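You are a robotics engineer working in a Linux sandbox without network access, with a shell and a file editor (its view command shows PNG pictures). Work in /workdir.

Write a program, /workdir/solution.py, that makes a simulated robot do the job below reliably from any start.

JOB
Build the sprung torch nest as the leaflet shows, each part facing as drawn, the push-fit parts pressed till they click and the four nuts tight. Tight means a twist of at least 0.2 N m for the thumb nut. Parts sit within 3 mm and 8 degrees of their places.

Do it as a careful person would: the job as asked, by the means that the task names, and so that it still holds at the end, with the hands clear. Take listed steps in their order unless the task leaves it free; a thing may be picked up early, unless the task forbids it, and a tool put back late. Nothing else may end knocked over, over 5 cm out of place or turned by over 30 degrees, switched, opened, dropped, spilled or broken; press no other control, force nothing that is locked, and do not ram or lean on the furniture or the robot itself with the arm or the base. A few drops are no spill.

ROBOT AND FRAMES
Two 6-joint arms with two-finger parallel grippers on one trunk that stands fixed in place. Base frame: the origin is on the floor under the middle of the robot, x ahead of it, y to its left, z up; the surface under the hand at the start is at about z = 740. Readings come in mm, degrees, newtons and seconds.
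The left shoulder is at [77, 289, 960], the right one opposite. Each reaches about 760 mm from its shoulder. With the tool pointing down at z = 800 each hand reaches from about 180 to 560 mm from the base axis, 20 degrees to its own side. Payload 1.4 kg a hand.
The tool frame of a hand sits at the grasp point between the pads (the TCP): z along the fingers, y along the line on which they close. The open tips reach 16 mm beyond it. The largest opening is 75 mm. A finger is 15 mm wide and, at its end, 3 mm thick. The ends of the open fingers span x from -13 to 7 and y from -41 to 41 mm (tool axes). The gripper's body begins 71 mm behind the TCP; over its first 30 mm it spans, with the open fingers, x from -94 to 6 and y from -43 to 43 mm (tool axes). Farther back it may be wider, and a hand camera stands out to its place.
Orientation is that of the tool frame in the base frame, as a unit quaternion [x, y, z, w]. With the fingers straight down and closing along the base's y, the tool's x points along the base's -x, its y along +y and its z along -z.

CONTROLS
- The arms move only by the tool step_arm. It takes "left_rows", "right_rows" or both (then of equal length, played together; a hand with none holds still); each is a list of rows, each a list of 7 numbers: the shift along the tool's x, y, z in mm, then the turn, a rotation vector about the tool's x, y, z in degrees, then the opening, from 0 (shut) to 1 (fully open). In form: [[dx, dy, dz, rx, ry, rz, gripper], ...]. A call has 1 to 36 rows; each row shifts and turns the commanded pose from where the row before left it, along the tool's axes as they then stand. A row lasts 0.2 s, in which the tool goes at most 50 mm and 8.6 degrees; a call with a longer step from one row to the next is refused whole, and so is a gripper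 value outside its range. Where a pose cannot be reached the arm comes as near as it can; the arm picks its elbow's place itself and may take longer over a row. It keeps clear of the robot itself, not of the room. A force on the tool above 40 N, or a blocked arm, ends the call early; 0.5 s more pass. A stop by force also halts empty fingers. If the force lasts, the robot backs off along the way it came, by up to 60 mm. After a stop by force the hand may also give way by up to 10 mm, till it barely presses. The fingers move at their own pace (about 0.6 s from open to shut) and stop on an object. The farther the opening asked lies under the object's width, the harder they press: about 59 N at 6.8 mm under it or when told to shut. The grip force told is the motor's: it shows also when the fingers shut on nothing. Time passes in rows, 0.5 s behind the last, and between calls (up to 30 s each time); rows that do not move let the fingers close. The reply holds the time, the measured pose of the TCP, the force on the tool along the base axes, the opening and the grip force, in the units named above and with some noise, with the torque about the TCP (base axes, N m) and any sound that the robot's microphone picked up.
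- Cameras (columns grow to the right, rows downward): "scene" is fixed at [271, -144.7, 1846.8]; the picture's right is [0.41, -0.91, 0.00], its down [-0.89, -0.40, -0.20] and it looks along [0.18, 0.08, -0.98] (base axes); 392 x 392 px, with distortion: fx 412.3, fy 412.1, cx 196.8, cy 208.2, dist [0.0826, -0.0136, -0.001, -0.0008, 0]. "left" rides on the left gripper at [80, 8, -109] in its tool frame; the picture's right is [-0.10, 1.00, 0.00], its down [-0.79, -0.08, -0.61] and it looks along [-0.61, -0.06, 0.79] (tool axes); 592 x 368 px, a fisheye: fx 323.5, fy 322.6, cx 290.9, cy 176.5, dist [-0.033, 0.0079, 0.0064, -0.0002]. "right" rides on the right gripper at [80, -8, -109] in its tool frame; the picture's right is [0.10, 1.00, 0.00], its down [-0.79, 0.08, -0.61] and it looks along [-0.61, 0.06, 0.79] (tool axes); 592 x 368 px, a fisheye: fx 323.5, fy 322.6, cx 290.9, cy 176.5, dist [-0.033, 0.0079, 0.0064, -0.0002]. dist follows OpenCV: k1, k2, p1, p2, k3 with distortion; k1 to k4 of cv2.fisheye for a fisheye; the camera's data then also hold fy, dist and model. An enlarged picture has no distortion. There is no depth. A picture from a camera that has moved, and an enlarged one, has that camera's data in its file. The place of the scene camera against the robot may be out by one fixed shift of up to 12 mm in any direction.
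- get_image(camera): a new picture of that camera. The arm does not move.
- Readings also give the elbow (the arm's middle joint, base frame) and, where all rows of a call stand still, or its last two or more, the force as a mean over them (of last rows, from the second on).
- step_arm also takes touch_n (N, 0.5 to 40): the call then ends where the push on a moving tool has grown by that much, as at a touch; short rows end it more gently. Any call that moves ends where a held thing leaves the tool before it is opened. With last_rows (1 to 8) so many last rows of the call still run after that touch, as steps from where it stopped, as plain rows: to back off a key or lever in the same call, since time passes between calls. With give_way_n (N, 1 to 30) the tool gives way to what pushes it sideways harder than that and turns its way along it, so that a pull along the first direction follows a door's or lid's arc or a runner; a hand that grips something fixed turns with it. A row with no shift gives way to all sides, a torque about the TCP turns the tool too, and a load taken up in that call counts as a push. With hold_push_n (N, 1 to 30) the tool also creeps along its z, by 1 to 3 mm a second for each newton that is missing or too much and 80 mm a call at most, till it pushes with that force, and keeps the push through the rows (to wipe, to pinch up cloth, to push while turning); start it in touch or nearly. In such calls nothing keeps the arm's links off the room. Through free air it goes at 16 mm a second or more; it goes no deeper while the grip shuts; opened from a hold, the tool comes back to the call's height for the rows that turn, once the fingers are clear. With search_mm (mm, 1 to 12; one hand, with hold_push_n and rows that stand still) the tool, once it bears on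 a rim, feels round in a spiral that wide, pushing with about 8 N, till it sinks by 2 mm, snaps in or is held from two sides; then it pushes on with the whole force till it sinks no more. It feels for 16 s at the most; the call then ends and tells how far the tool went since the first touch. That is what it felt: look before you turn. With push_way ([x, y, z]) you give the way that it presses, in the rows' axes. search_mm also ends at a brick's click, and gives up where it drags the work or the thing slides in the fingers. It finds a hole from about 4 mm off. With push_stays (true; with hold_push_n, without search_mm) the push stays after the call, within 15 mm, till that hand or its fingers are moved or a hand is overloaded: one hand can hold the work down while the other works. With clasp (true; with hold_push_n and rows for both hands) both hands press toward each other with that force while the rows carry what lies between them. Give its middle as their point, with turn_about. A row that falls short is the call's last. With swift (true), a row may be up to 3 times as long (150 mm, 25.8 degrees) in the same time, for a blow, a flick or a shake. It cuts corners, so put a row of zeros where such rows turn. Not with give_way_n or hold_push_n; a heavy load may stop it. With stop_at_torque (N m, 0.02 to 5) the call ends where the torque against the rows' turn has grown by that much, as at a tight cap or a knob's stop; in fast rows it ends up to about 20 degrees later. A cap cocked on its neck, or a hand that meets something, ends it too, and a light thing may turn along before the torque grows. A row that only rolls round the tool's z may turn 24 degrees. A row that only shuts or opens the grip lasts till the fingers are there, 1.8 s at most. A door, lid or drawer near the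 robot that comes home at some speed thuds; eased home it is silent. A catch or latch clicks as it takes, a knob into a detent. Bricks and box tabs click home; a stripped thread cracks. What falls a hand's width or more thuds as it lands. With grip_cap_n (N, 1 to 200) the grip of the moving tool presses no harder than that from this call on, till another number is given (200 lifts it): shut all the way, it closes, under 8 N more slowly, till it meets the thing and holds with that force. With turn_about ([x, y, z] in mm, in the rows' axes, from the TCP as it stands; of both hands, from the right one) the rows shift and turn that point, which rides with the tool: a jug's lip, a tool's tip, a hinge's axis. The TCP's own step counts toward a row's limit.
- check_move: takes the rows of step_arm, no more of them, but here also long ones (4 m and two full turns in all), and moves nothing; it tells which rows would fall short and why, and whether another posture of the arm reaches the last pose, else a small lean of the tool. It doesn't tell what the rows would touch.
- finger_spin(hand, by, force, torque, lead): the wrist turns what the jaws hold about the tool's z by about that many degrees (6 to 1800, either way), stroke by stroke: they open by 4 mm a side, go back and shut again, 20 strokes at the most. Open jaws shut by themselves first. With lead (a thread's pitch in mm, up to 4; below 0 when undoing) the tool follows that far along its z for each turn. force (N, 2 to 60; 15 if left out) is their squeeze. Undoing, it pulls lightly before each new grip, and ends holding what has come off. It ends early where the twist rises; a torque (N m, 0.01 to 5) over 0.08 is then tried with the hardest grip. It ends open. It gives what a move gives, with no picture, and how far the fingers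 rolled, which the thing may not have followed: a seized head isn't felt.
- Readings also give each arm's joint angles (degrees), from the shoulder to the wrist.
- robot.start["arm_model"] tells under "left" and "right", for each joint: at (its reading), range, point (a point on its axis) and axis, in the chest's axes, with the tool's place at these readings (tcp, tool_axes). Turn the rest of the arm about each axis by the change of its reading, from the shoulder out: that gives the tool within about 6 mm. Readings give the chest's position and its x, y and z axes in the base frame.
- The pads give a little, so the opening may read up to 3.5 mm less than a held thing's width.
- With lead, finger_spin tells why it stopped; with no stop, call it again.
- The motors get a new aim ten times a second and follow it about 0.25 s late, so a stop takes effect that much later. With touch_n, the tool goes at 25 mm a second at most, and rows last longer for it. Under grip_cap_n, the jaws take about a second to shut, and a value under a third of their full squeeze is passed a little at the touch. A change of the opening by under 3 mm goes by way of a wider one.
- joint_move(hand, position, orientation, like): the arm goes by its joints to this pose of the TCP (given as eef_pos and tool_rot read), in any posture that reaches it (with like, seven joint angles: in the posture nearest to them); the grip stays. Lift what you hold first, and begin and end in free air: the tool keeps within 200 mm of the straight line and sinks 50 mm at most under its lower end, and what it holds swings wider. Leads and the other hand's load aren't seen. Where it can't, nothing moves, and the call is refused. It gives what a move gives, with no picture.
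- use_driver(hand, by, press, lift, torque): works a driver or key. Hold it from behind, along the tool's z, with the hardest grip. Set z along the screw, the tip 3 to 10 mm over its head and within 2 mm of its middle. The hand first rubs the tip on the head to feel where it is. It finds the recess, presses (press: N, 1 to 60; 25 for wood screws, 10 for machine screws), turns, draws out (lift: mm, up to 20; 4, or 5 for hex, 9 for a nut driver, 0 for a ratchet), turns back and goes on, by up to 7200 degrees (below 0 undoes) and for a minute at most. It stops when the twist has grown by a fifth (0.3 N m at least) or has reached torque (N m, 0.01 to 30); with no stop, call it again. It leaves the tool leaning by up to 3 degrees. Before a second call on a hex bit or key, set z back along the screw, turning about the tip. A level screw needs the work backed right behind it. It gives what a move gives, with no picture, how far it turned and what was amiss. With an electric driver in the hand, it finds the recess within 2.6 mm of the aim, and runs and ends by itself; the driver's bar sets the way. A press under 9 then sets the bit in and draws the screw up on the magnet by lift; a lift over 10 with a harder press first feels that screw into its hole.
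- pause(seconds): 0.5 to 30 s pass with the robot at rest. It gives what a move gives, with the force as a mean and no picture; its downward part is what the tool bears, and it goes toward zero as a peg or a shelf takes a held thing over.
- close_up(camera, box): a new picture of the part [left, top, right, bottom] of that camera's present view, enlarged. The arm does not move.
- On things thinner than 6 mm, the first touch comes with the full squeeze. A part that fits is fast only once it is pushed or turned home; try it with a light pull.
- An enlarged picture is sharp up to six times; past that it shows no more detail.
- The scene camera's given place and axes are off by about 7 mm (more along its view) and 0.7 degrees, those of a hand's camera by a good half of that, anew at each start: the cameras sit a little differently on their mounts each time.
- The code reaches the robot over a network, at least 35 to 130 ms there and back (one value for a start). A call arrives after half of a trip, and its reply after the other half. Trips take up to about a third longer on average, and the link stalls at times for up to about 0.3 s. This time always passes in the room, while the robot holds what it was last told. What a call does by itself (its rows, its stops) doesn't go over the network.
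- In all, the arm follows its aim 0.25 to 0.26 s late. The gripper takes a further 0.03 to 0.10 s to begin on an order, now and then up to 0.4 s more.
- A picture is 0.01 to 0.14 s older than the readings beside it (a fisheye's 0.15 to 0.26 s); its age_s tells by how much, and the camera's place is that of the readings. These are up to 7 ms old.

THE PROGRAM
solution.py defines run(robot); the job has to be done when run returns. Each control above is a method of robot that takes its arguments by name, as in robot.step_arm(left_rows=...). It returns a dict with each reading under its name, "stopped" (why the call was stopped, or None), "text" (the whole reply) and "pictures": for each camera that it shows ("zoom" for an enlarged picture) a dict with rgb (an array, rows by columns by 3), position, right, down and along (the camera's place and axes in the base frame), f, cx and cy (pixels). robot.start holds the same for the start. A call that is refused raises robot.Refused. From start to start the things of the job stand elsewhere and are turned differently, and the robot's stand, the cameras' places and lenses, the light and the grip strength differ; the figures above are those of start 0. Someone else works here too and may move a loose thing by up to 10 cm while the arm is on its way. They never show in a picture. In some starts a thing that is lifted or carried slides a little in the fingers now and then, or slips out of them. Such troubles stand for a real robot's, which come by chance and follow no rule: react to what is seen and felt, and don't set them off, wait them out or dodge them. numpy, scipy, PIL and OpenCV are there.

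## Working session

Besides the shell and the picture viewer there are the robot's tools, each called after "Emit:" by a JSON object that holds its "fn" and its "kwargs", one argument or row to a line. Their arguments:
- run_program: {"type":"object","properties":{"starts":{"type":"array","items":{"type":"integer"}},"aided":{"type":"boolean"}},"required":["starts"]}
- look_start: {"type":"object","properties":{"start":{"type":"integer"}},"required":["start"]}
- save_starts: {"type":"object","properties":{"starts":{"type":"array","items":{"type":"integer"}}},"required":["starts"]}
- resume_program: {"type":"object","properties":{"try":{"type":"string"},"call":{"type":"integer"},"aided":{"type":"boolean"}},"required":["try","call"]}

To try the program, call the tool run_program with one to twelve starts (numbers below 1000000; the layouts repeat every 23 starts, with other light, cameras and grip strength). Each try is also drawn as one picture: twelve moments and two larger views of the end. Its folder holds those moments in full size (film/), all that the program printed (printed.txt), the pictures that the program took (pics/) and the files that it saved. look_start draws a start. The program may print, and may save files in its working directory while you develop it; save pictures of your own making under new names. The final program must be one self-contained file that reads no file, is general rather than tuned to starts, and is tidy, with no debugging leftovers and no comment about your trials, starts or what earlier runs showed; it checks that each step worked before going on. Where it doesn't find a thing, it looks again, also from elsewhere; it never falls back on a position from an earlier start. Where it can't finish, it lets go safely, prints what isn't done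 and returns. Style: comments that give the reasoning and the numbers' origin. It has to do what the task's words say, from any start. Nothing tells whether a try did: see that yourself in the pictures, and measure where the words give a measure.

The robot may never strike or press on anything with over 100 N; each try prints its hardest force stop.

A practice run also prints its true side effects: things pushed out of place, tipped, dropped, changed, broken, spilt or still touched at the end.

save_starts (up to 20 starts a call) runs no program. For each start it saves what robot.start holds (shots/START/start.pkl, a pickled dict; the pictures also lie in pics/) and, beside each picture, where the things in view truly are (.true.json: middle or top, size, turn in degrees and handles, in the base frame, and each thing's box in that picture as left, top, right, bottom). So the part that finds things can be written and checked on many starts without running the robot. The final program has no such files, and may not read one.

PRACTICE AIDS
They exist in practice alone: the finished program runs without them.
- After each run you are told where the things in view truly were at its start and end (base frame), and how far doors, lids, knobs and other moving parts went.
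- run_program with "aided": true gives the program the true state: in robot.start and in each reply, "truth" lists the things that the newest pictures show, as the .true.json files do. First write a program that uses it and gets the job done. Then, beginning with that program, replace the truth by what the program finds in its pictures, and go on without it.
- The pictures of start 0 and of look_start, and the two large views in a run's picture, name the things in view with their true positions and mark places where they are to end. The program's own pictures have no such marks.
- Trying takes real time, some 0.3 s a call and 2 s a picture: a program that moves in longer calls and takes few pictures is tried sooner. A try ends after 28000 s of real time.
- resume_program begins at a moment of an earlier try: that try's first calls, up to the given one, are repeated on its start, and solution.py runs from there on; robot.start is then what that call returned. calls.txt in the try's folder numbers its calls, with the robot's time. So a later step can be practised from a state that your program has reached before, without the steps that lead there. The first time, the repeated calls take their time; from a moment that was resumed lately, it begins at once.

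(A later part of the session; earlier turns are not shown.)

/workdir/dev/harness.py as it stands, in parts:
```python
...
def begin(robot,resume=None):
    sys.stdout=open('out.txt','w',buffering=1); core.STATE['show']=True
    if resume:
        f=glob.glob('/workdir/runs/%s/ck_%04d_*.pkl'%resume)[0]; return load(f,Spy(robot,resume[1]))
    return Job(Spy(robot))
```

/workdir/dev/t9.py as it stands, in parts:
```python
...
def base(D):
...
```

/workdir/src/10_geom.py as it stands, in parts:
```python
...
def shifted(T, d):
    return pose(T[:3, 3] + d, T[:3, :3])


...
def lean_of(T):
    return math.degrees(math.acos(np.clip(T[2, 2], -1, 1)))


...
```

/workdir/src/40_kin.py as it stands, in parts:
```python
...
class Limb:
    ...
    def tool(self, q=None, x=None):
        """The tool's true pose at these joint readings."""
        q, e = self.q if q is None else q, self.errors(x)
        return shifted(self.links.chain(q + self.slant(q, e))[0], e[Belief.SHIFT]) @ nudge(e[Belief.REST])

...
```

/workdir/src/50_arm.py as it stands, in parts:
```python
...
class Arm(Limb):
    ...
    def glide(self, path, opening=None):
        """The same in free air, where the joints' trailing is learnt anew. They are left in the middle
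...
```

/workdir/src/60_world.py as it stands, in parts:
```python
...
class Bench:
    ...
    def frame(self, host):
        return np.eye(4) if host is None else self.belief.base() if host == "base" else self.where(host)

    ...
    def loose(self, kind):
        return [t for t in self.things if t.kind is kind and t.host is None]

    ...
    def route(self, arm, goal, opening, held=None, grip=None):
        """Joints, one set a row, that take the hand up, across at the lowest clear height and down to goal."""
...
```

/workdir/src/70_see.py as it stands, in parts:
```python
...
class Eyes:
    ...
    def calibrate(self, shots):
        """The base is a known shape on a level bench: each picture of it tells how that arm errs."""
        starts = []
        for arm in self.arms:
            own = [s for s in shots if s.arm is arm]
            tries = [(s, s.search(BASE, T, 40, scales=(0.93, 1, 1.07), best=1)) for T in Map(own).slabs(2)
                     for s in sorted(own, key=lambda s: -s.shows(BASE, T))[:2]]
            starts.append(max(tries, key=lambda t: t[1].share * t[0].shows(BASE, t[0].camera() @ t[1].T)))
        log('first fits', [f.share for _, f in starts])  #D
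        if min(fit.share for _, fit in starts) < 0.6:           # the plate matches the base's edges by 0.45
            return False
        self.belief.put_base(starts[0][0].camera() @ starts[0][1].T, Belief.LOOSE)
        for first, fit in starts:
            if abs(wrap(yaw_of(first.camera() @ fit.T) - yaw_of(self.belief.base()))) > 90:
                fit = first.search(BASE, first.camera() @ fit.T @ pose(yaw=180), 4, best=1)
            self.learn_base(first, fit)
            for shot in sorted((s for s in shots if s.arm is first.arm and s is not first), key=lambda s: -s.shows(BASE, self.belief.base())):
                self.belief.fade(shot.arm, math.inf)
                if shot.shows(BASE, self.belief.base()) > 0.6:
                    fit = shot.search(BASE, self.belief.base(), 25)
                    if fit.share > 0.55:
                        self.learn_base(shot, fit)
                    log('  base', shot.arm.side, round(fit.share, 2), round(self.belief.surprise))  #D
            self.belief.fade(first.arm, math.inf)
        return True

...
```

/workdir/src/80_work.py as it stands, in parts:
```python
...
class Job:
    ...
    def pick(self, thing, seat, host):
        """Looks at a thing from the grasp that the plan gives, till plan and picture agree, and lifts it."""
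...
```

```bash
cd /workdir; cat dev/core.py dev/harness.py dev/data.py dev/t2.py dev/mont.py; for s in 0 1 5 11; do echo == $s; tail -22 runs/026_start$s/out.txt | cut -c1-220; done
```

```text
import glob,os,pickle,sys
_d=os.path.dirname(os.path.abspath(__file__))
for _f in sorted(glob.glob(_d+'/../src/*.py')):
    exec(compile(open(_f).read(),_f,'exec'))
from mont import mont
np.set_printoptions(precision=2,suppress=True,linewidth=170)
def draw(view,items,scale=1,crop=None,flip=True):
    im=np.clip(view.rgb[:,:,::-1],0,255).astype(np.uint8).copy()
    if scale!=1: im=cv2.resize(im,None,fx=scale,fy=scale,interpolation=cv2.INTER_CUBIC)
    for it in items:
        sh,T=it[:2]; cover=it[2] if len(it)>2 else ()
        _,u,n,_,_=view.trace(sh,T,cover,300)
        for x,y in np.round((u+.5)*scale-.5).astype(int): im[y,x]=(255,0,255)
    return im[::-1,::-1].copy() if flip else im
import time as _time
STATE=dict(t=0,n=0,k=0,show=False,t0=_time.time())
def log(*a): print('[%d %.0fs r%.0f c%.0f]'%(STATE['n'],STATE['t'],_time.time()-STATE['t0'],_time.process_time()),*a)
def mmdeg(T): x=six(T); return np.r_[x[:3],np.degrees(x[3:])].round(1)
def describe(arm,T):
    z=T[:3,2]; y=T[:3,1]; h=math.degrees(math.atan2(-y[0],y[1])); t=math.degrees(math.atan2(z[0]*math.cos(math.radians(h))+z[1]*math.sin(math.radians(h)),-z[2]))
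    return '(%.0f,%.0f) h%.0f t%.0f q%s'%(T[0,3],T[1,3],h,t,np.degrees(arm.joints(T[None])[0]).round().astype(int))
def show(name,view,items,data=None):
    if not STATE['show']: return
    os.makedirs('dbg',exist_ok=True); base='dbg/%04d_%s'%(STATE['n'],name)
    cv2.imwrite(base+'.jpg',draw(view,items),[1,85])
    if data is not None: pickle.dump(data,open(base+'.pkl','wb'))
from core import *
import core,time,io,traceback
class Spy:
    def __init__(s,robot,n=0): s.r=robot; s.start=robot.start; s.n=n; s.last=robot.start; s.f=open('texts.txt','w',buffering=1)
    def __getattr__(s,k):
        def call(**a):
            s.n+=1; r=getattr(s.r,k)(**a); s.last=r; core.STATE['t']=r.get('time',core.STATE['t']); core.STATE['n']=s.n
            s.f.write('#%d %s %s\n%s\n'%(s.n,k,{x:(len(v) if x.endswith('rows') else v) for x,v in a.items()},r['text'])); return r
        return call
GLOB={id(k):('k',i) for i,k in enumerate(LEAFLET)}; GLOB.update({id(k.shape):('s',i) for i,k in enumerate(LEAFLET)})
def save(job,name):
    class P(pickle.Pickler):
        def persistent_id(s,o): return ('r',0) if isinstance(o,Spy) else GLOB.get(id(o))
    with open('ck_%04d_%s.pkl'%(job.robot.n,name.replace(' ','_')),'wb') as f: P(f).dump(job)
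def load(path,robot):
    class U(pickle.Unpickler):
        def persistent_load(s,p): return robot if p[0]=='r' else LEAFLET[p[1]] if p[0]=='k' else LEAFLET[p[1]].shape
    return U(open(path,'rb')).load()
def begin(robot,resume=None):
    sys.stdout=open('out.txt','w',buffering=1); core.STATE['show']=True
    if resume:
        f=glob.glob('/workdir/runs/%s/ck_%04d_*.pkl'%resume)[0]; return load(f,Spy(robot,resume[1]))
    return Job(Spy(robot))
from core import *
import json
def pictures(run):
    d='/workdir/runs/%s/'%run
    calls=[l.split() for l in open(d+'texts.txt') if l.startswith('#')]
    ns=[int(c[0][1:]) for c in calls if c[1] in('get_image','close_up')]
    fs=[f for f in sorted(glob.glob(d+'pics/*.png'),key=lambda f:int(os.path.basename(f).split('_')[0])) if not os.path.basename(f).startswith('000')]
    assert len(ns)==len(fs),(len(ns),len(fs))
    return dict(zip(ns,fs))
def view(f):
    p=json.load(open(f[:-4]+'.json')); p['rgb']=cv2.imread(f)[:,:,::-1]; return View(p)
KIND={k.name:k for k in LEAFLET}
def sights(run):
    P=pictures(run); out=[]
    for f in sorted(glob.glob('/workdir/runs/%s/dbg/*_sight.pkl'%run)):
        n=int(os.path.basename(f)[:4]); s=pickle.load(open(f,'rb')); h=f.replace('_sight','_hand')
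        h=pickle.load(open(h,'rb')) if os.path.exists(h) else None
        out.append(dict(run=run,n=n,whole=view(P[n-1]),zoom=view(P[n]),B=s['T'],hand=h,s=s))
    return out
def cover_of(d,held=True):
    h=d['hand']; return [(gripper_shape(h['width']),inv(h['mount']))]+([(KIND[h['kind']].shape,h['T'])] if held else [])
from core import *
import time
from see1 import RUNS
class R:
    def __init__(s,d): s.start=d['start']
for run in RUNS[:int(sys.argv[1])]:
    d=pickle.load(open(f'../runs/{run}/data.pkl','rb')); job=Job(R(d)); arms={a.side:a for a in job.arms}
    def tour(v):
        out=[]
        for h,q,w,p,_ in d['pics']: a=arms[h]; a.q=q; a.width=w; out.append(Shot(a,p))
        return out
    job.eyes.tour=tour; job.eyes.survey(); b=job.bench
    for kind in LEAFLET:
        for seat in kind.seats:
            host=job.plate if kind.on_plate else 'base'; target=(b.frame(host)@seat)[:3,3]
            if not b.loose(kind): print('MISSING',kind.name); continue
            th=min(b.loose(kind),key=lambda t:norm(t.T[:3,3]-target)); th.looked_at=True
            for k in range(3):
                t0=time.time()
                try: leg=b.plan(th,seat,host)
                except Trouble as e: print(e); break
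                a=leg.arm; print(kind.name,a.side,leg.last,describe(a,th.T@leg.grasp),describe(a,(b.frame(host) if leg.last else np.eye(4))@leg.end@leg.grasp),'%.1fs'%(time.time()-t0))
                if leg.last: break
                th.T=leg.end
            th.host,th.T=host,seat
            if kind is PLATE: job.plate=th
import sys, cv2, numpy as np
def mont(files, out, cols=3, scale=1.0, label=True):
    ims=[]
    for f in files:
        im=cv2.imread(f) if isinstance(f,str) else f
        if scale!=1: im=cv2.resize(im,None,fx=scale,fy=scale,interpolation=cv2.INTER_CUBIC if scale>1 else cv2.INTER_AREA)
        if label and isinstance(f,str): cv2.putText(im,f.split('/')[-1][:-4],(3,12),0,0.4,(0,0,255),1)
        ims.append(im)
    h=max(i.shape[0] for i in ims); w=max(i.shape[1] for i in ims)
    rows=(len(ims)+cols-1)//cols
    M=np.zeros((rows*h,cols*w,3),np.uint8)
    for k,im in enumerate(ims):
        M[k//cols*h:k//cols*h+im.shape[0],k%cols*w:k%cols*w+im.shape[1]]=im
    cv2.imwrite(out,M)
if __name__=='__main__':
    mont(sys.argv[4:],sys.argv[1],int(sys.argv[2]),float(sys.argv[3]))
== 0
[319 625s r706 c93]   pressed 11 [ 0.9  0.2 22.3  0.  -0.9  0.2] [-1.5, -1.6, 21.5] []
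[320 626s r708 c93]   pressed 15 [-0.1  0.4 21.2 -0.1 -0.8  0.2] [-0.8, -0.9, 26.0] []
[321 628s r711 c93]   pressed 19 [-0.5 -0.4 18.3 -0.4 -0.4 -0.1] [-4.3, -2.3, 28.3] []
[322 629s r713 c93]   pressed 23 [-2.  -2.2 14.3 -0.7  0.1  0. ] [-4.6, -2.1, 30.6] []
[325 630s r718 c93] in hand guide bush 0.64 [ 0.1 -0.   0.   0.1 -0.1  0. ]
[325 630s r719 c94] sight 0.74 [-0.9  0.1 -0.5 -0.2  0.3  0. ]
[325 630s r719 c94]   surprise 3 [-0. -0. -0. -0.  0.  0.]
[325 630s r719 c94]   seen [ 2.1 -0.6 26.   0.1 -1.3  0. ] clear -2.3 []
[325 630s r719 c94]   SEATED guide bush [ 2.1 -0.6 26.   0.1 -1.3  0. ] []
[328 635s r724 c94] leg guide bush right last (751,-378) h-10 t50 q[-6 84 13 30  4  1] (631,-173) h14 t50 q[13 47 76  4  0 -3]
[330 640s r729 c95] locate guide bush [0.74 0.74 0.74] [11.42 -8.64 -0.05] z -0.0 yaw 0 lean 1.8
Traceback (most recent call last):
  File "solution.py", line 9, in run
    job.install(kind,seat); save(job,kind.name)
    ~~~~~~~~~~~^^^^^^^^^^^
  File "/workdir/dev/../src/80_work.py", line 133, in install
    leg = self.pick(thing, seat, host)
  File "/workdir/dev/../src/80_work.py", line 25, in pick
    leg = bench.plan(thing, seat, host)
  File "/workdir/dev/../src/60_world.py", line 138, in plan
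    raise Trouble(f"no hand can bring the {kind.name} to its place")
core.Trouble: no hand can bring the guide bush to its place
== 1
[191 386s r449 c61]   at grasp [-1.1 -1.5  0.3  0.5 -0.4 -0.1] [ 0.92 -1.56  0.6 ]
[193 389s r452 c61]   at grasp [-1.4 -1.1 -0.7  0.2 -0.3 -0.1] [ 0.31 -1.15  1.56]
[194 391s r454 c61]   width 33.0 33.4
Traceback (most recent call last):
  File "solution.py", line 9, in run
    job.install(kind,seat); save(job,kind.name)
    ~~~~~~~~~~~^^^^^^^^^^^
  File "/workdir/dev/../src/80_work.py", line 138, in install
    self.fit(leg, seat, host)
    ~~~~~~~~^^^^^^^^^^^^^^^^^
  File "/workdir/dev/../src/80_work.py", line 92, in fit
    self.go(arm, tool_at(kind.depth + 12))
    ~~~~~~~^^^^^^^^^^^^^^^^^^^^^^^^^^^^^^^
  File "/workdir/dev/../src/80_work.py", line 19, in go
    arm.glide(path, opening)
    ~~~~~~~~~^^^^^^^^^^^^^^^
  File "/workdir/dev/../src/50_arm.py", line 97, in glide
    self.send(aims, [self.opening if opening is None else opening] * len(aims))
    ~~~~~~~~~^^^^^^^^^^^^^^^^^^^^^^^^^^^^^^^^^^^^^^^^^^^^^^^^^^^^^^^^^^^^^^^^^^
  File "/workdir/dev/../src/50_arm.py", line 68, in send
    raise Trouble(reply["stopped"])
core.Trouble: stopped in row 20 (left hand): the arm was blocked; the commanded pose is now the measured one
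== 5
[262 526s r677 c92]   surprise 6 [ 0.  -0.   0.1 -0.1 -0.  -0.1]
[262 526s r677 c92]   seen [-3.3 -3.2 40.3 -0.2  0.4 -0.2] clear 10.0 []
[262 526s r677 c92]   peck
[266 536s r690 c93] in hand plate 0.66 [ 0.3 -0.1 -0.3 -0.1  0.1  0.4]
[266 536s r690 c94] sight 0.66 [-0.  -1.2 -0.7  0.1 -0.   0.3]
[266 536s r690 c94]   surprise 4 [-0.   0.  -0.   0.   0.   0.1]
[266 536s r690 c94]   seen [-0.3 -5.2 13.1 -2.5 -0.8 -0.1] clear -17.2 []
[270 544s r699 c95] in hand plate 0.4 [-0.4 -0.2  0.5  0.4 -0.1 -0.3]
[270 544s r700 c96] sight 0.79 [ 0.6  1.1  1.9 -0.3 -0.2 -0.7]
[270 544s r700 c96]   surprise 17 [ 0.  -0.1  0.1 -0.1 -0.1 -0.2]
[270 544s r700 c96]   seen [-3.1 -2.3 38.5  0.   0.6  0.4] clear 8.2 []
[270 544s r700 c96]   peck
Traceback (most recent call last):
  File "solution.py", line 9, in run
    job.install(kind,seat); save(job,kind.name)
    ~~~~~~~~~~~^^^^^^^^^^^
  File "/workdir/dev/../src/80_work.py", line 138, in install
    self.fit(leg, seat, host)
    ~~~~~~~~^^^^^^^^^^^^^^^^^
  File "/workdir/dev/../src/80_work.py", line 113, in fit
    raise Trouble(f"the {kind.name} does not go on")
core.Trouble: the plate does not go on
== 11
[172 345s r430 c56] locate plate [0.71] [ 1.01  3.09 -2.34] z -2.3 yaw -93 lean 0.6
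[174 349s r433 c56]   at grasp [-1.1 -0.5 -0.5 -0.1 -0.3 -0.2] [ 0.49 -0.49  1.03]
[175 351s r434 c56]   width 32.7 33.4
Traceback (most recent call last):
  File "solution.py", line 9, in run
    job.install(kind,seat); save(job,kind.name)
    ~~~~~~~~~~~^^^^^^^^^^^
  File "/workdir/dev/../src/80_work.py", line 138, in install
    self.fit(leg, seat, host)
    ~~~~~~~~^^^^^^^^^^^^^^^^^
  File "/workdir/dev/../src/80_work.py", line 92, in fit
    self.go(arm, tool_at(kind.depth + 12))
    ~~~~~~~^^^^^^^^^^^^^^^^^^^^^^^^^^^^^^^
  File "/workdir/dev/../src/80_work.py", line 19, in go
    arm.glide(path, opening)
    ~~~~~~~~~^^^^^^^^^^^^^^^
  File "/workdir/dev/../src/50_arm.py", line 97, in glide
    self.send(aims, [self.opening if opening is None else opening] * len(aims))
    ~~~~~~~~~^^^^^^^^^^^^^^^^^^^^^^^^^^^^^^^^^^^^^^^^^^^^^^^^^^^^^^^^^^^^^^^^^^
  File "/workdir/dev/../src/50_arm.py", line 68, in send
    raise Trouble(reply["stopped"])
core.Trouble: stopped in row 21 (left hand): the arm was blocked; the commanded pose is now the measured one
```

```bash
cd /workdir; for s in 0 1 5 11; do echo == $s; grep -n "leg plate" runs/026_start$s/out.txt | cut -c1-200;  ls runs/026_start$s/*.pkl | xargs -n1 basename | tr '\n' ' '; echo; done; echo; awk '/leg plate/{f=1} f' runs/026_start0/out.txt | grep -v "surprise\|\] sight" | sed 's/ r[0-9]* c[0-9]*\]/]/' | cut -c1-150 | head -90
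```

```text
== 0
172:[211 411s r493 c69] leg plate left [375. 100.] (644,127) h-7 t40 q[-18  66  44  31  -7  -8] (370,104) h-40 t40 q[-30  26 125 -10   7   8]
182:[261 506s r576 c80] leg plate left [375. 100.] (622,220) h-6 t30 q[-8 63 45 42 -1 -1] (371,102) h-30 t30 q[-32  28 115   9  -1  -1]
189:[274 535s r601 c81] leg plate right last (373,102) h150 t25 q[  50   70   29   84  -23 -103] (565,-119) h74 t25 q[ 18  59  41  64 -20 -56]
ck_0048_survey.pkl ck_0080_limit_switch.pkl ck_0098_stop_buffer.pkl ck_0119_stop_buffer.pkl ck_0140_red_spring.pkl ck_0160_red_spring.pkl ck_0180_blue_spring.pkl ck_0211_blue_spring.pkl ck_0302_plate.pkl ck_0328_guide_bush.pkl 
== 1
166:[186 374s r440 c60] leg plate left last (649,139) h-1 t50 q[-18  57  68   3 -12 -11] (535,-111) h-1 t50 q[-48  64  40  34 -34 -35]
ck_0021_survey.pkl ck_0055_limit_switch.pkl ck_0075_stop_buffer.pkl ck_0094_stop_buffer.pkl ck_0113_red_spring.pkl ck_0135_red_spring.pkl ck_0155_blue_spring.pkl ck_0186_blue_spring.pkl 
== 5
203:[198 394s r511 c70] leg plate left [300. 100.] (627,201) h-20 t30 q[-9 64 43 42  5  7] (300,105) h-90 t30 q[-32  22 122  18  25  53]
209:[209 420s r533 c72] leg plate right last (294,100) h90 t45 q[ 54  38 102  -3 -26 -28] (515,-80) h-1 t45 q[31 37 90  9 21 23]
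ck_0022_survey.pkl ck_0078_limit_switch.pkl ck_0096_stop_buffer.pkl ck_0117_stop_buffer.pkl ck_0137_red_spring.pkl ck_0157_red_spring.pkl ck_0176_blue_spring.pkl ck_0198_blue_spring.pkl 
== 11
163:[170 341s r426 c56] leg plate left last (659,224) h-3 t40 q[-7 62 53 24 -1 -4] (543,-52) h-7 t40 q[-40  59  46  38 -19 -27]
ck_0022_survey.pkl ck_0052_limit_switch.pkl ck_0071_stop_buffer.pkl ck_0089_stop_buffer.pkl ck_0108_red_spring.pkl ck_0129_red_spring.pkl ck_0149_blue_spring.pkl ck_0170_blue_spring.pkl 

[211 411s] leg plate left [375. 100.] (644,127) h-7 t40 q[-18  66  44  31  -7  -8] (370,104) h-40 t40 q[-30  26 125 -10   7   8]
[214 421s] locate plate [0.16] [0.11 8.08 3.11] z 3.1 yaw 84 lean 0.9
[235 457s] tube [(0.79, 0.66, array([ 432., -276.])), (0.19, 0.46, array([ 760., -380.]))]
[235 457s] ring [(0.81, 0.73, array([ 564., -348.]))]
[235 457s] sensor [(0.68, 0.82, array([ 284., -164.]))]
[235 457s] thumb nut [(0.6, 0.51, array([ 680., -292.])), (0.62, 0.48, array([ 628., -244.])), (0.37, 0.35, array([ 492., -288.]))]
[235 457s] guide bush [(0.87, 0.85, array([356., -44.])), (0.86, 0.82, array([512., 160.])), (0.84, 0.81, array([ 320., -300.])), (0.57, 0.58, array([
[235 457s] stock [('limit switch', array([0., 0.])), ('stop buffer', array([-52.,   0.])), ('stop buffer', array([52.,  0.])), ('red spring', array([-
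[261 506s] thumb nut [(0.6, 0.5, array([ 472., -344.]))]
[261 506s] stock [('limit switch', array([0., 0.])), ('stop buffer', array([-52.,   0.])), ('stop buffer', array([52.,  0.])), ('red spring', array([-
[261 506s] leg plate left [375. 100.] (622,220) h-6 t30 q[-8 63 45 42 -1 -1] (371,102) h-30 t30 q[-32  28 115   9  -1  -1]
[264 517s] locate plate [0.6] [ 2.55 -0.61 -3.76] z -3.8 yaw 84 lean 0.6
[266 521s]   at grasp [-2.6  0.2 -0.6 -0.  -0.3 -0.1] [ 1.96 -0.04  1.81]
[268 524s]   at grasp [-0.6  0.2 -2.4  0.1 -0.2 -0.1] [-0.62  0.25  2.38]
[269 526s]   width 32.6 33.4
[271 531s] in hand plate 0.63 [ 0.1  0.1  0.1 -1.  -0.4  0. ]
[272 534s]   put down [ 0.4  6.6  0.6  1.3 -0.1  0.2]
[274 535s] leg plate right last (373,102) h150 t25 q[  50   70   29   84  -23 -103] (565,-119) h74 t25 q[ 18  59  41  64 -20 -56]
[277 547s] locate plate [0.76] [-0.89  3.81  2.27] z 2.9 yaw 60 lean 1.0
[279 552s]   at grasp [ 0.9 -1.  -0.5  0.1  0.1 -0. ] [1.43 0.38 0.08]
[280 553s]   width 32.6 33.4
[283 560s] in hand plate 0.63 [-0.2  1.   0.3  1.6 -1.4 -0. ]
[283 560s]   seen [-3.8 -6.9 30.8 -0.5  0.2 -0.2] clear 0.5 []
[287 566s] in hand plate 0.61 [ 0.1  0.4 -0.2  0.5 -0.2 -0.1]
[287 566s]   seen [-1.8 -1.8 24.1 -0.6  0.6 -0. ] clear -6.2 []
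[291 572s] in hand plate 0.62 [-0.1 -0.5  0.5  0.1  0.1  0.1]
[291 572s]   seen [-2.2 -3.6 35.8 -0.8  0.5 -0.7] clear 5.5 []
[291 572s]   peck
[295 582s] in hand plate 0.65 [ 0.3  0.  -0.   0.2  0.2  0.3]
[295 582s]   seen [-1.1 -0.5  3.5 -1.1  1.7  0.4] clear -26.8 []
[296 585s]   down [ 0.4 -0.9  1.  -0.3 -0.  -0. ] [9.7, 1.5, 1.3] []
[299 586s] in hand plate 0.62 [-0.2  0.1  0.1  0.1 -0.1 -0.4]
[299 586s]   seen [ 0.3 -0.8  0.8 -0.2 -0.2 -0.3] clear -29.5 []
[299 586s]   SEATED plate [ 0.3 -0.8  0.8 -0.2 -0.2 -0.3] []
[302 591s] leg guide bush right last (356,-44) h40 t10 q[42 40 88 40  1  0] (474,-125) h25 t10 q[24 45 64 58  1 -3]
[304 596s] locate guide bush [0.63 0.63 0.63] [-0.22  0.05  1.57] z 1.6 yaw 0 lean 1.7
[306 601s]   at grasp [-1.6  0.1 -2.  -0.  -0.6 -0. ] [0.86 0.91 2.24]
[308 604s]   at grasp [-1.6 -0.6 -0.3 -0.1 -0.1  0. ] [1.55 0.54 0.53]
[309 605s]   width 20.6 22.0
[312 609s] in hand guide bush 0.56 [ 1.6  2.3 -2.9  0.7 -0.1  0. ]
[312 609s]   seen [ 2.2  6.2 35.6  1.  -0.5  0.4] clear 7.3 []
[312 609s]   peck
[316 619s] in hand guide bush 0.64 [ 0.1  0.2  0.2  0.9 -0.4  0. ]
[316 619s]   seen [ 1.7 -1.1 25.7 -0.1  0.1  0.3] clear -2.6 []
[317 622s]   down [ 1.4  0.3 24.2  0.  -0.5  0.2] [3.8, 0.8, 15.9] []
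[318 624s]   pressed 7 [ 1.2  0.1 23.5  0.3 -0.8  0.2] [1.2, 0.1, 19.3] []
[319 625s]   pressed 11 [ 0.9  0.2 22.3  0.  -0.9  0.2] [-1.5, -1.6, 21.5] []
[320 626s]   pressed 15 [-0.1  0.4 21.2 -0.1 -0.8  0.2] [-0.8, -0.9, 26.0] []
[321 628s]   pressed 19 [-0.5 -0.4 18.3 -0.4 -0.4 -0.1] [-4.3, -2.3, 28.3] []
[322 629s]   pressed 23 [-2.  -2.2 14.3 -0.7  0.1  0. ] [-4.6, -2.1, 30.6] []
[325 630s] in hand guide bush 0.64 [ 0.1 -0.   0.   0.1 -0.1  0. ]
[325 630s]   seen [ 2.1 -0.6 26.   0.1 -1.3  0. ] clear -2.3 []
[325 630s]   SEATED guide bush [ 2.1 -0.6 26.   0.1 -1.3  0. ] []
[328 635s] leg guide bush right last (751,-378) h-10 t50 q[-6 84 13 30  4  1] (631,-173) h14 t50 q[13 47 76  4  0 -3]
[330 640s] locate guide bush [0.74 0.74 0.74] [11.42 -8.64 -0.05] z -0.0 yaw 0 lean 1.8
Traceback (most recent call last):
  File "solution.py", line 9, in run
    job.install(kind,seat); save(job,kind.name)
    ~~~~~~~~~~~^^^^^^^^^^^
  File "/workdir/dev/../src/80_work.py", line 133, in install
    leg = self.pick(thing, seat, host)
  File "/workdir/dev/../src/80_work.py", line 25, in pick
    leg = bench.plan(thing, seat, host)
  File "/workdir/dev/../src/60_world.py", line 138, in plan
    raise Trouble(f"no hand can bring the {kind.name} to its place")
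core.Trouble: no hand can bring the guide bush to its place
```

```bash
cd /workdir; tail -42 runs/026_start1/texts.txt | grep -v "^right\|chest" | cut -c1-200; tail -20 runs/026_start11/texts.txt | grep -v "^right\|chest"| cut -c1-200
```

```text
left_wrist_force: [-1.6, 0.1, 0.6]
left_mean force: [-1.49, 0.27, 0.2]
left_moment: [0.02, -0.05, 0.03]
left_gripper_width: 33.0
left_finger_force: 50.9
left_joint angles: [18.3, 57.7, 0.0, 81.0, -11.0, 102.2, 11.3]
left_elbow: [288.1, 224.5, 1100.8]
left joints allow a turn about the tool's z of: [130.0, -100.0]
#195 step_arm {'left_rows': 20}
time: 396.2
left_eef_pos: [550.3, 37.2, 873.5]
left_tool_rot: [0.001, 0.87, 0.267, 0.415]
left_wrist_force: [-1.5, 2.6, -0.3]
left_moment: [-0.16, 0.02, 0.02]
left_gripper_width: 33.1
left_finger_force: 51.1
left_joint angles: [41.2, 60.2, 0.0, 51.2, 43.7, 145.6, 27.9]
left_elbow: [245.6, 136.5, 1090.0]
left joints allow a turn about the tool's z of: [150.0, -90.0]
stops so far: 1
stopped in row 20 (left hand): the arm was blocked; the commanded pose is now the measured one
left_tool_rot: [0.005, 0.914, 0.233, 0.332]
left_wrist_force: [0.2, 0.9, -0.6]
left_moment: [-0.15, 0.01, -0.01]
left_gripper_width: 33.1
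left_finger_force: 54.6
left_joint angles: [31.8, 55.9, 0.0, 57.6, 42.8, 132.8, 21.7]
left_elbow: [264.9, 176.0, 1107.2]
left joints allow a turn about the tool's z of: [140.0, -90.0]
stops so far: 1
stopped in row 21 (left hand): the arm was blocked; the commanded pose is now the measured one
```

```bash
cd /workdir; ls runs/026_start1 runs/026_start1/film; tail -8 runs/026_start1/calls.txt | cut -c1-400; grep -A22 "^#195" runs/026_start1/texts.txt | grep right; cat runs/026_start1/printed.txt | tail
```

```text
runs/026_start1:
calls.txt
ck_0021_survey.pkl
ck_0055_limit_switch.pkl
ck_0075_stop_buffer.pkl
ck_0094_stop_buffer.pkl
ck_0113_red_spring.pkl
ck_0135_red_spring.pkl
ck_0155_blue_spring.pkl
ck_0186_blue_spring.pkl
dbg
film
film.png
out.txt
pics
printed.txt
solution.py
texts.txt

runs/026_start1/film:
00_0s.png
01_20s.png
02_55s.png
03_73s.png
04_97s.png
05_122s.png
06_159s.png
07_197s.png
08_243s.png
09_294s.png
10_347s.png
11_396s.png
188 381.5 s step_arm
189 381.6 s get_image
190 383.4 s step_arm
191 385.5 s step_arm
192 387.1 s step_arm
193 389.2 s step_arm
194 390.7 s step_arm
195 396.2 s step_arm
right_eef_pos: [298.0, -271.3, 990.4]
right_tool_rot: [0.007, 0.999, -0.003, 0.047]
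right_wrist_force: [-0.6, -0.9, -0.7]
right_moment: [-0.01, -0.03, 0.04]
right_gripper_width: 25.6
right_finger_force: 0.0
right_joint angles: [6.3, -2.4, 0.0, 103.8, 73.2, 91.0, 7.1]
right_elbow: [69.2, -300.4, 1221.8]
```

```bash
cd /workdir; python3 dev/mont.py v/a.png 2 1 runs/026_start1/film/11*.png runs/026_start11/film/11*.png runs/026_start0/film/11*.png runs/026_start5/film/11*.png; python3 -c "
import cv2;print(cv2.imread('v/a.png').shape)"
```

```text
(800, 1280, 3)
```

View /workdir/v/a.png

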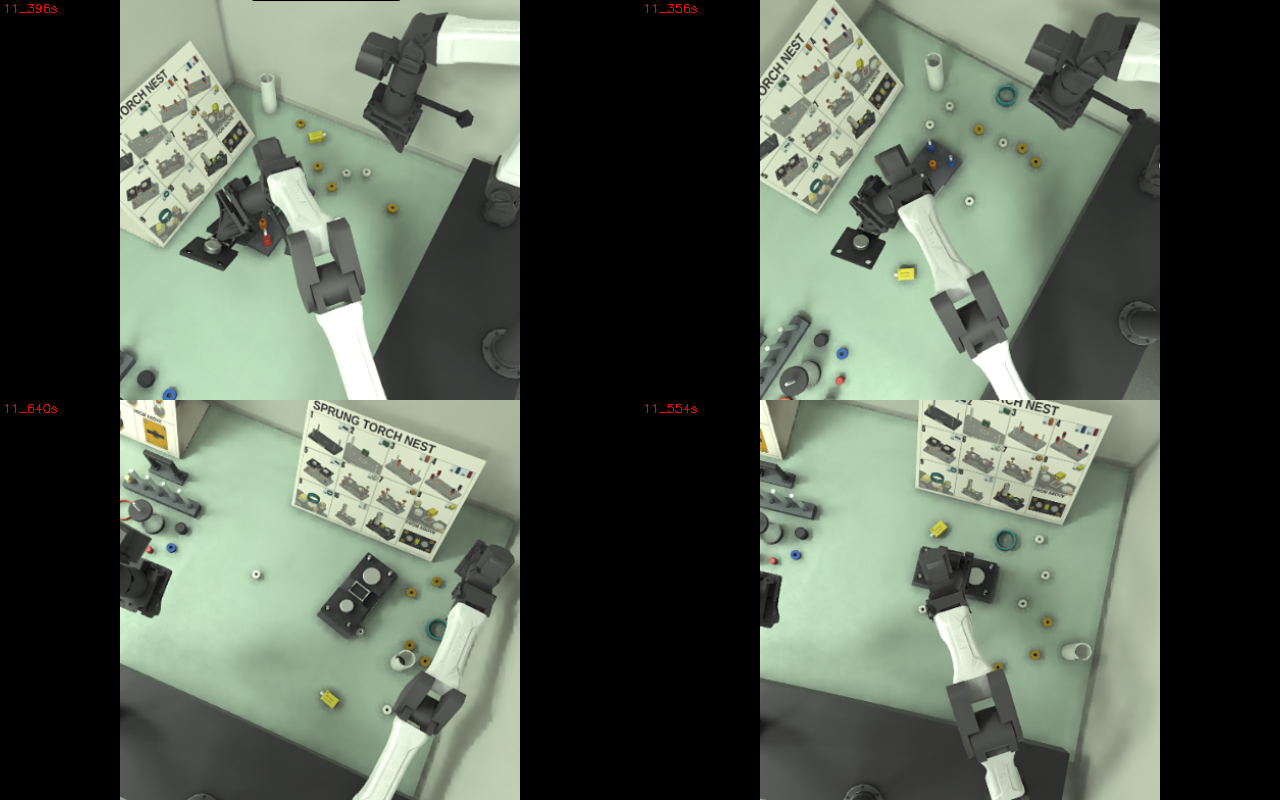

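```bash
cd /workdir; cat > solution.py <<'E'
import sys; sys.path.insert(0,'/workdir/dev')
from harness import *
def run(robot):
    job=begin(robot,('026_start1',186))
    try:
        thing=job.bench.loose(PLATE)[0]; seat=PLATE.seats[0]
        leg=job.pick(thing,seat,'base'); arm=leg.arm
        goal=job.bench.frame('base')@shifted(leg.end,UP*(PLATE.depth+12))@inv(job.grip)
        path=job.bench.route(arm,goal,arm.width,job.held,job.grip)
        print('base',job.belief.base()[:3,3])
        for q in path: T=arm.tool(q)@job.grip; print(np.degrees(q).round(),T[:3,3].round(),round(lean_of(T),1))
        for i in range(0,len(path),3):
            arm.glide(path[i:i+3]); r=job.robot.get_image(camera='left')
            print(np.degrees(arm.q-path[i:i+3][-1]).round(1),arm.reply['left_wrist_force'],arm.reply['left_moment'],[(t['name'],t.get('middle'),t.get('tilt')) for t in r['truth'] if 'plate' in t['name'] or 'base' in t['name']])
    except Exception: traceback.print_exc(file=sys.stdout)
E
```

```text
(no output)
```

Emit:
{"fn": "resume_program", "kwargs": {
  "try": "026_start1",
  "call": 186,
  "aided": true
}}

```text
start 1: the program ran to its end; ended at 396 s after 18 calls; force stops 0; side effects: nf plate is still touched; picture: runs/027_start1/film.png
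truly, at the start (base frame, mm): nest base middle [544.0, -113.0, 779.0], turned -91.0 degrees; die spring middle [379.0, 61.0, 755.0], turned -97.0 degrees; die spring middle [646.0, -22.0, 755.0], turned -93.0 degrees; die spring middle [551.0, 169.0, 755.0], turned -172.0 degrees; die spring middle [402.0, -20.0, 755.0], turned 103.0 degrees; nest plate middle [659.0, 138.0, 751.0], turned -91.0 degrees; guide bush middle [391.0, -169.0, 748.0], turned 155.0 degrees; guide bush middle [447.0, -108.0, 748.0], turned -63.0 degrees; guide bush middle [401.0, -347.0, 748.0], turned 88.0 degrees; guide bush middle [447.0, -319.0, 748.0], turned -106.0 degrees; limit switch middle [457.0, 220.0, 755.0], turned 74.0 degrees; stop buffer middle [448.0, 123.0, 753.0], turned 162.0 degrees; stop buffer middle [455.0, 31.0, 753.0], turned 102.0 degrees; thumb nut middle [652.0, -421.0, 747.0], turned 158.0 degrees; thumb nut middle [291.0, -274.0, 747.0], turned -134.0 degrees; thumb nut middle [459.0, -259.0, 747.0], turned 179.0 degrees
truly, at the end (base frame, mm): nest base middle [543.0, -113.0, 779.0], turned -91.0 degrees; die spring middle [511.0, -26.0, 773.0], turned -117.0 degrees; die spring middle [576.0, -199.0, 773.0], turned -95.0 degrees; die spring middle [579.0, -27.0, 773.0], turned 177.0 degrees; die spring middle [509.0, -198.0, 773.0], turned 72.0 degrees; nest plate middle [543.0, -108.0, 839.0], turned -91.0 degrees; guide bush middle [391.0, -169.0, 748.0], turned 155.0 degrees; guide bush middle [447.0, -108.0, 748.0], turned -63.0 degrees; guide bush middle [401.0, -347.0, 748.0], turned 88.0 degrees; guide bush middle [447.0, -319.0, 748.0], turned -106.0 degrees; limit switch middle [544.0, -111.0, 776.0], turned -91.0 degrees; stop buffer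 middle [543.0, -165.0, 771.0], turned 131.0 degrees; stop buffer middle [544.0, -61.0, 771.0], turned 92.0 degrees; thumb nut middle [652.0, -421.0, 747.0], turned 158.0 degrees; thumb nut middle [291.0, -274.0, 747.0], turned -134.0 degrees; thumb nut middle [459.0, -259.0, 747.0], turned 179.0 degrees
```

```bash
cd /workdir; cat runs/027_start1/out.txt | cut -c1-220; grep -c . runs/027_start1/texts.txt; grep "stopped\|heard" runs/027_start1/texts.txt
```

```text
[0 0s r261 c1] leg plate left last (649,139) h-1 t50 q[-18  57  68   3 -12 -11] (535,-111) h-1 t50 q[-48  64  40  34 -34 -35]
[189 379s r267 c1] locate plate [0.69] [ 1.12  0.67 -1.65] z -1.6 yaw -91 lean 0.3
[191 383s r269 c2]   at grasp [ 0.3 -0.2 -0.9  0.1 -0.1  0. ] [-0.91 -0.21  0.35]
[192 384s r270 c2]   width 33.2 33.4
base [ 544.01 -111.45  740.  ]
[-18.  55.  68.   5. -12. -11.] [658. 139. 756.] 0.0
[-18.  53.  67.   7. -12. -11.] [658. 139. 773.] 0.0
[-18.  51.  67.  10. -12. -11.] [658. 139. 791.] 0.0
[-18.  49.  66.  13. -12. -11.] [658. 139. 808.] 0.0
[-18.  48.  65.  16. -12. -11.] [658. 139. 826.] 0.0
[-18.  46.  63.  19. -12. -11.] [658. 139. 843.] 0.0
[-20.  47.  61.  20. -14. -13.] [655. 122. 843.] 0.3
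[-23.  48.  59.  22. -16. -15.] [650.  98. 842.] 0.7
[-26.  50.  56.  25. -18. -17.] [643.  70. 842.] 1.1
[-30.  52.  52.  28. -20. -20.] [632.  38. 841.] 1.3
[-33.  53.  49.  31. -23. -23.] [619.   6. 841.] 1.4
[-37.  55.  45.  34. -26. -26.] [603. -25. 841.] 1.3
[-41.  57.  41.  37. -28. -29.] [587. -53. 842.] 1.1
[-44.  58.  38.  40. -31. -32.] [570. -78. 842.] 0.7
[-47.  60.  36.  42. -32. -34.] [555. -98. 843.] 0.3
[-48.  61.  34.  43. -34. -35.] [ 544. -111.  843.] 0.0
[-48.  61.  36.  41. -34. -35.] [ 544. -111.  830.] 0.0
[ 0.   2.3  0.8  3.1  0.5 -0.1] [4.3, -1.9, -5.2] [-0.01, 0.09, 0.03] [('nest base', None, 0), ('nest plate', None, 5)]
[ 0.1  0.7  1.1  1.9  0.5 -0.1] [0.8, -0.7, -4.1] [0.02, 0.06, 0.04] [('nest base', None, 0), ('nest plate', None, 3)]
[-0.2  0.2  0.4  1.5  0.9  0.2] [3.6, -0.9, -5.8] [-0.05, -0.06, -0.04] [('nest base', None, 0), ('nest plate', None, 2)]
[-0.  -0.1  0.   1.   1.3  0.2] [-2.0, 1.6, -4.1] [-0.07, 0.03, -0.04] [('nest base', None, 0), ('nest plate', None, 2)]
[-0.1  0.3 -1.   1.1  0.8 -0.1] [7.6, -9.1, -3.0] [0.04, 0.11, -0.04] [('nest base', None, 0), ('nest plate', None, 0)]
[ 0.3 -0.4 -0.2  1.   0.4 -0.1] [-8.0, 10.6, -4.8] [-0.06, -0.02, -0.06] [('nest base', None, 0), ('nest plate', None, 0)]
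247
```

```bash
cd /workdir; cat > dev/lg.py <<'E'
import sys,re
# lg.py run [from-call] [to-call]: one compact line per leg
f='/workdir/runs/%s/out.txt'%sys.argv[1]; a=int(sys.argv[2]) if len(sys.argv)>2 else 0; b=int(sys.argv[3]) if len(sys.argv)>3 else 1e9
out=''
def v(s): return [float(x) for x in re.findall(r'-?\d+\.?\d*(?:e[-+]?\d+)?',s)]
for l in open(f):
    m=re.match(r'\[(\d+) (\d+)s r\d+ c\d+\]\s+(.*)',l)
    if not m:
        if l.strip() and not l.startswith(' '): out+='\n'+l.strip()[:200]
        continue
    n,t,r=int(m[1]),m[2],m[3]
    if not a<=n<=b: continue
    snd=''.join('♪'+s[:12] for s in re.findall(r"'([^']+)'",r.split('] [')[-1])) if r.endswith("']") else ''
    if r.startswith('leg'): out+='\n%d %ss '%(n,t)+re.sub(r' q\[[^]]*\]','',r[4:])+' |'
    elif r.startswith('locate'): x=v(r); out+=' L%.2f'%max(v(r.split(']')[0]))
    elif r.startswith('seen'): x=v(r); out+=' (%.1f,%.1f,c%.1f,%.0f°)%s'%(x[0],x[1],x[6],(x[3]**2+x[4]**2+x[5]**2)**.5,snd)
    elif r.startswith('down'): out+=' down%.1f%s'%(v(r)[2],snd)
    elif r.startswith('pressed'): x=v(r); out+=' P%d:%.1f%s'%(x[0],x[3],snd)
    elif r.startswith('SEATED'): out+=' SEATED'
    elif r.startswith('in hand'):
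        x=v(r); d=(x[1]**2+x[2]**2+x[3]**2)**.5
        if d>1.5 or x[0]<.5: out+=' h%.2f/%.1f'%(x[0],d)
    elif r.startswith('sight'):
        x=v(r); d=(x[1]**2+x[2]**2+x[3]**2)**.5
        if d>5 or x[0]<.55: out+=' s%.2f/%.1f'%(x[0],d)
    elif r.startswith(('surprise','at grasp','width','base','first fits','front')) or re.match(r'[a-z ]+ \[(\(|\])',r) and not r.startswith('stock'): pass
    elif r.startswith('stock'): out+='\n%d %ss stock %d'%(n,t,r.count('array'))
    else: out+=' '+r[:110]
print(out)
E
for s in 0 1 5 11; do python3 dev/lg.py 026_start$s | cut -c1-420 | grep -v "^Trace\|^core"; done
```

```text
22 36s stock 18
48 97s stock 19
48 97s limit switch right last (353,-170) h40 t25 (563,-117) h4 t25 | L0.84
50 103s limit switch right [ 375. -150.] (362,-169) h59 t10 (375,-150) h-30 t10 | L0.81 put down [-5.2  2.5 -1.4  0.5  0.8 -0.2]
60 124s limit switch right last (368,-156) h60 t25 (563,-116) h-16 t25 | L0.88 (1.3,-2.0,c15.4,1°) peck (0.1,0.1,c-6.0,2°)♪snap (-0.1,0.0,c-6.3,1°)♪snap SEATED
80 163s stop buffer right last (556,6) h30 t30 (513,-104) h25 t30 | L0.99 (-0.5,1.2,c11.6,1°) peck (-0.3,0.0,c-11.5,1°)♪snap (-0.4,-0.0,c-11.6,1°)♪snap SEATED
98 195s stop buffer right last (345,48) h50 t30 (613,-131) h15 t30 | L0.96 (2.8,1.5,c14.3,1°) peck (0.4,0.8,c-1.4,1°) harder (0.3,0.8,c-12.4,0°)♪snap (0.3,0.7,c-12.3,0°)♪snap SEATED
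119 231s red spring right last (489,34) h40 t25 (472,-128) h25 t25 | L0.89 (0.1,1.2,c13.1,1°) peck (-1.5,-0.8,c-15.1,2°) down-0.6 (-1.1,-0.8,c-59.8,1°) SEATED
140 271s red spring left last (439,249) h80 t40 (487,-56) h-35 t40 | L0.87 (-1.0,-1.3,c11.0,1°) peck (-0.3,-1.3,c-17.9,1°) down0.4 s0.51/1.3 (-0.3,-0.3,c-59.6,0°) SEATED
160 313s blue spring right last (424,28) h40 t35 (635,-173) h15 t35 | L0.87 (-0.3,1.0,c10.8,1°) peck (-1.7,-1.4,c-18.1,2°) down-0.6 (-0.5,-0.4,c-59.9,0°) SEATED
180 352s blue spring left [425. 150.] (424,176) h-20 t10 (425,150) h-20 t10 | L0.86 put down [-3.9  3.8 -0.5  0.5  0.8  0. ]
191 372s blue spring right last (419,147) h70 t40 (652,-108) h15 t40 | L0.88 (1.2,-0.4,c12.3,1°) peck (-0.4,-1.2,c-19.1,2°) down-0.9 (-0.5,-0.2,c-60.1,0°) SEATED
211 411s plate left [375. 100.] (644,127) h-7 t40 (370,104) h-40 t40 | L0.16
235 457s stock 18
261 506s stock 19
261 506s plate left [375. 100.] (622,220) h-6 t30 (371,102) h-30 t30 | L0.60 put down [ 0.4  6.6  0.6  1.3 -0.1  0.2]
274 535s plate right last (373,102) h150 t25 (565,-119) h74 t25 | L0.76 (-3.8,-6.9,c0.5,1°) (-1.8,-1.8,c-6.2,1°) (-2.2,-3.6,c5.5,1°) peck (-1.1,-0.5,c-26.8,2°) down1.0 (0.3,-0.8,c-29.5,0°) SEATED
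302 591s guide bush right last (356,-44) h40 t10 (474,-125) h25 t10 | L0.63 h0.56/4.0 (2.2,6.2,c7.3,1°) peck (1.7,-1.1,c-2.6,0°) down24.2 P7:23.5 P11:22.3 P15:21.2 P19:18.3 P23:14.3 (2.1,-0.6,c-2.3,1°) SEATED
328 635s guide bush right last (751,-378) h-10 t50 (631,-173) h14 t50 | L0.74

21 34s stock 19
21 34s limit switch left last (445,217) h-10 t40 (537,-107) h-41 t40 | L0.78
24 60s limit switch left [300. 100.] (456,221) h-16 t10 (300,100) h-90 t10 | L0.89 put down [-2.7  1.2  1.6  0.1  0.3  0. ]
36 85s limit switch right last (297,98) h90 t25 (539,-111) h-1 t25 | L0.69 h0.77/1.8 (2.2,-2.1,c7.7,0°) peck (-0.3,1.1,c-7.1,1°)♪snap (-0.3,1.1,c-7.0,1°)♪snap SEATED
55 123s stop buffer right last (449,30) h40 t25 (541,-60) h29 t25 | L0.97 (-1.3,0.4,c10.8,1°) peck (0.0,0.3,c-11.8,1°)♪snap (0.0,0.2,c-11.8,1°)♪snap SEATED
75 159s stop buffer right last (441,120) h50 t30 (538,-164) h19 t30 | L0.97 (-1.8,-0.3,c9.6,0°) peck (-0.2,0.6,c-11.3,0°) down0.4♪snap (0.1,0.7,c-12.1,0°)♪snap SEATED
94 193s red spring right last (374,57) h50 t25 (507,-26) h29 t25 | L0.89 (-0.5,-0.6,c8.4,1°) peck (-0.3,-0.5,c-19.2,2°) down-0.2 (-0.5,-0.6,c-59.7,1°) SEATED
113 226s red spring left last (541,173) h-10 t40 (572,-23) h-21 t40 | L0.87 (-2.5,0.8,c10.6,0°) peck (-2.0,0.6,c-17.8,1°) down-0.2 (-0.8,0.2,c-60.1,1°) SEATED
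135 267s blue spring right last (397,-22) h40 t25 (505,-198) h9 t25 | L0.87 (-0.3,-0.5,c12.6,1°) peck (-1.6,-0.8,c-15.6,3°) down0.6 (-0.3,0.0,c-60.1,0°) SEATED
155 306s blue spring left [450.  50.] (640,-12) h-60 t50 (442,54) h-30 t50 | L0.88 put down [ 0.3 -0.1 -1.3 -0.3 -0.   0.2]
166 332s blue spring right last (448,48) h40 t25 (573,-198) h9 t25 | L0.89 (0.3,-1.2,c9.3,1°) peck (-2.0,-0.5,c-17.5,2°) down0.1 (-1.2,-0.1,c-60.0,0°) SEATED
186 374s plate left last (649,139) h-1 t50 (535,-111) h-1 t50 | L0.65

22 36s stock 19
22 36s limit switch right last (669,-97) h10 t40 (517,-83) h29 t40 | L0.80
24 57s limit switch right last (677,-102) h35 t45 (515,-80) h-1 t45 | L0.79 h0.49/3.8 (-0.4,3.5,c12.4,1°) peck (-1.4,0.5,c0.2,1°) peck (-0.8,0.3,c-0.1,1°) harder (-0.9,0.2,c-0.3,1°) peck (-0.8,0.4,c-0.1,3°) (1.0,-0.8,c5.8,1°) peck (-0.9,1.1,c-0.7,1°) peck (-0.7,0.9,c-1.4,2°) harder (-0.3,1.6,c-1.3,1°) peck (-0.3,1.9,c-1.4,2°) peck h0.48/1.4 (-0.5,0.9,c-6.9,2°)♪snap h0.53/3.8 (-0.5,4.7,c-6.6,2°)♪snap SEATED
78 171s stop buffer right last (390,41) h50 t25 (520,-29) h29 t25 | L0.96 h0.95/1.5 (0.2,1.5,c12.4,0°) peck (-0.0,0.2,c-11.8,1°)♪snap (-0.1,0.2,c-11.7,1°)♪snap SEATED
96 204s stop buffer right last (453,136) h50 t30 (518,-134) h29 t30 | L0.96 (-0.9,3.3,c13.8,0°) peck (-0.2,0.1,c-11.0,1°) down1.3♪snap (0.1,0.2,c-11.9,0°)♪snap SEATED
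117 242s red spring left last (326,-9) h-50 t25 (486,9) h-31 t25 | L0.86 (-0.7,1.1,c10.3,1°) peck (-0.1,0.8,c-18.5,2°) down-0.6 (-0.8,0.7,c-59.6,1°) SEATED
137 280s red spring right last (386,-183) h-10 t35 (553,2) h29 t35 | L0.87 (-0.6,-1.5,c10.3,1°) peck (-2.4,0.4,c-17.4,2°) down0.3 (-0.2,-0.2,c-60.0,1°) SEATED
157 319s blue spring right last (282,5) h50 t25 (485,-166) h19 t25 | L0.88 (-0.2,2.0,c10.8,0°) peck (-1.6,-1.5,c-13.6,3°) down0.4 (-0.8,-0.7,c-59.7,1°) SEATED
176 354s blue spring right last (522,201) h50 t50 (550,-173) h49 t50 | L0.87 h0.91/1.7 (-1.0,2.1,c9.8,3°) (-1.5,-0.2,c7.6,1°) peck (-1.4,-1.2,c-14.3,1°) down-1.8 (-0.3,-0.7,c-60.5,0°) SEATED
198 394s plate left [300. 100.] (627,201) h-20 t30 (300,105) h-90 t30 | L0.74 put down [-6.1  7.7  0.9  2.   1.1  0.3]
209 420s plate right last (294,100) h90 t45 (515,-80) h-1 t45 | L0.73 h0.47/1.0 (3.1,-15.4,c1.0,4°) h0.45/0.3 (3.1,-15.6,c1.1,4°) h0.65/1.7 (1.8,-17.5,c0.5,4°) (1.9,-17.4,c0.4,4°) (1.5,-17.5,c0.2,5°) (2.5,-17.4,c0.1,5°) (3.4,-17.5,c0.0,5°) (2.7,-17.7,c0.8,5°) (4.6,-17.6,c1.1,5°) (3.5,-14.6,c2.1,5°) (2.7,-15.1,c2.0,5°) h0.43/3.1 (-3.3,-3.2,c10.0,0°) peck (-0.3,-5.2,c-17.2,3°) h0.40/0.7 (-3.1,-2.3,c8.2,1°) peck

22 37s stock 19
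22 37s limit switch left last (523,122) h-20 t35 (544,-48) h-37 t35 | L0.79
25 61s limit switch left last (537,123) h-100 t35 (543,-51) h-7 t35 | L0.72 (-1.2,-1.4,c13.0,0°) peck (0.2,1.1,c-2.0,0°) harder (-0.2,0.9,c-6.5,1°) down1.6 P7:0.3 P11:-1.2 P15:-2.6 P19:-4.0 (-0.2,1.1,c-6.4,1°) SEATED
52 112s stop buffer right last (424,53) h40 t30 (552,-3) h33 t30 | L0.99 (0.0,0.9,c10.5,0°) peck (-0.3,-0.1,c-11.5,1°)♪snap (-0.4,-0.2,c-11.4,1°)♪snap SEATED
71 149s stop buffer right last (318,-15) h50 t25 (540,-104) h23 t25 | L0.97 (-2.3,0.4,c13.3,1°) peck (0.1,0.4,c-12.2,1°)♪snap (0.1,0.5,c-12.1,1°)♪snap SEATED
89 182s red spring right last (434,-209) h10 t35 (521,35) h33 t35 | L0.87 (-3.1,-0.3,c12.4,0°) peck (-1.3,-0.2,c-19.7,2°) down-0.2 (0.3,0.1,c-59.7,0°) SEATED
108 219s red spring right last (537,-229) h10 t40 (588,27) h23 t40 | L0.88 (0.4,0.6,c10.4,0°) peck (-2.4,-0.7,c-18.8,2°) down-0.4 (-1.1,-0.4,c-59.9,1°) SEATED
129 258s blue spring left last (402,225) h30 t40 (501,-127) h-47 t40 | L0.87 (-5.0,-0.3,c12.0,1°) peck (-1.4,-0.7,c-19.5,1°) down0.5 (0.0,0.3,c-60.1,1°) SEATED
149 298s blue spring left last (586,305) h50 t50 (568,-134) h-57 t50 | L0.86 (-2.8,-0.3,c12.6,1°) peck (-0.9,-1.3,c-22.7,1°) down-1.1 (-0.1,-0.1,c-60.3,1°) SEATED
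170 341s plate left last (659,224) h-3 t40 (543,-52) h-7 t40 | L0.71
```

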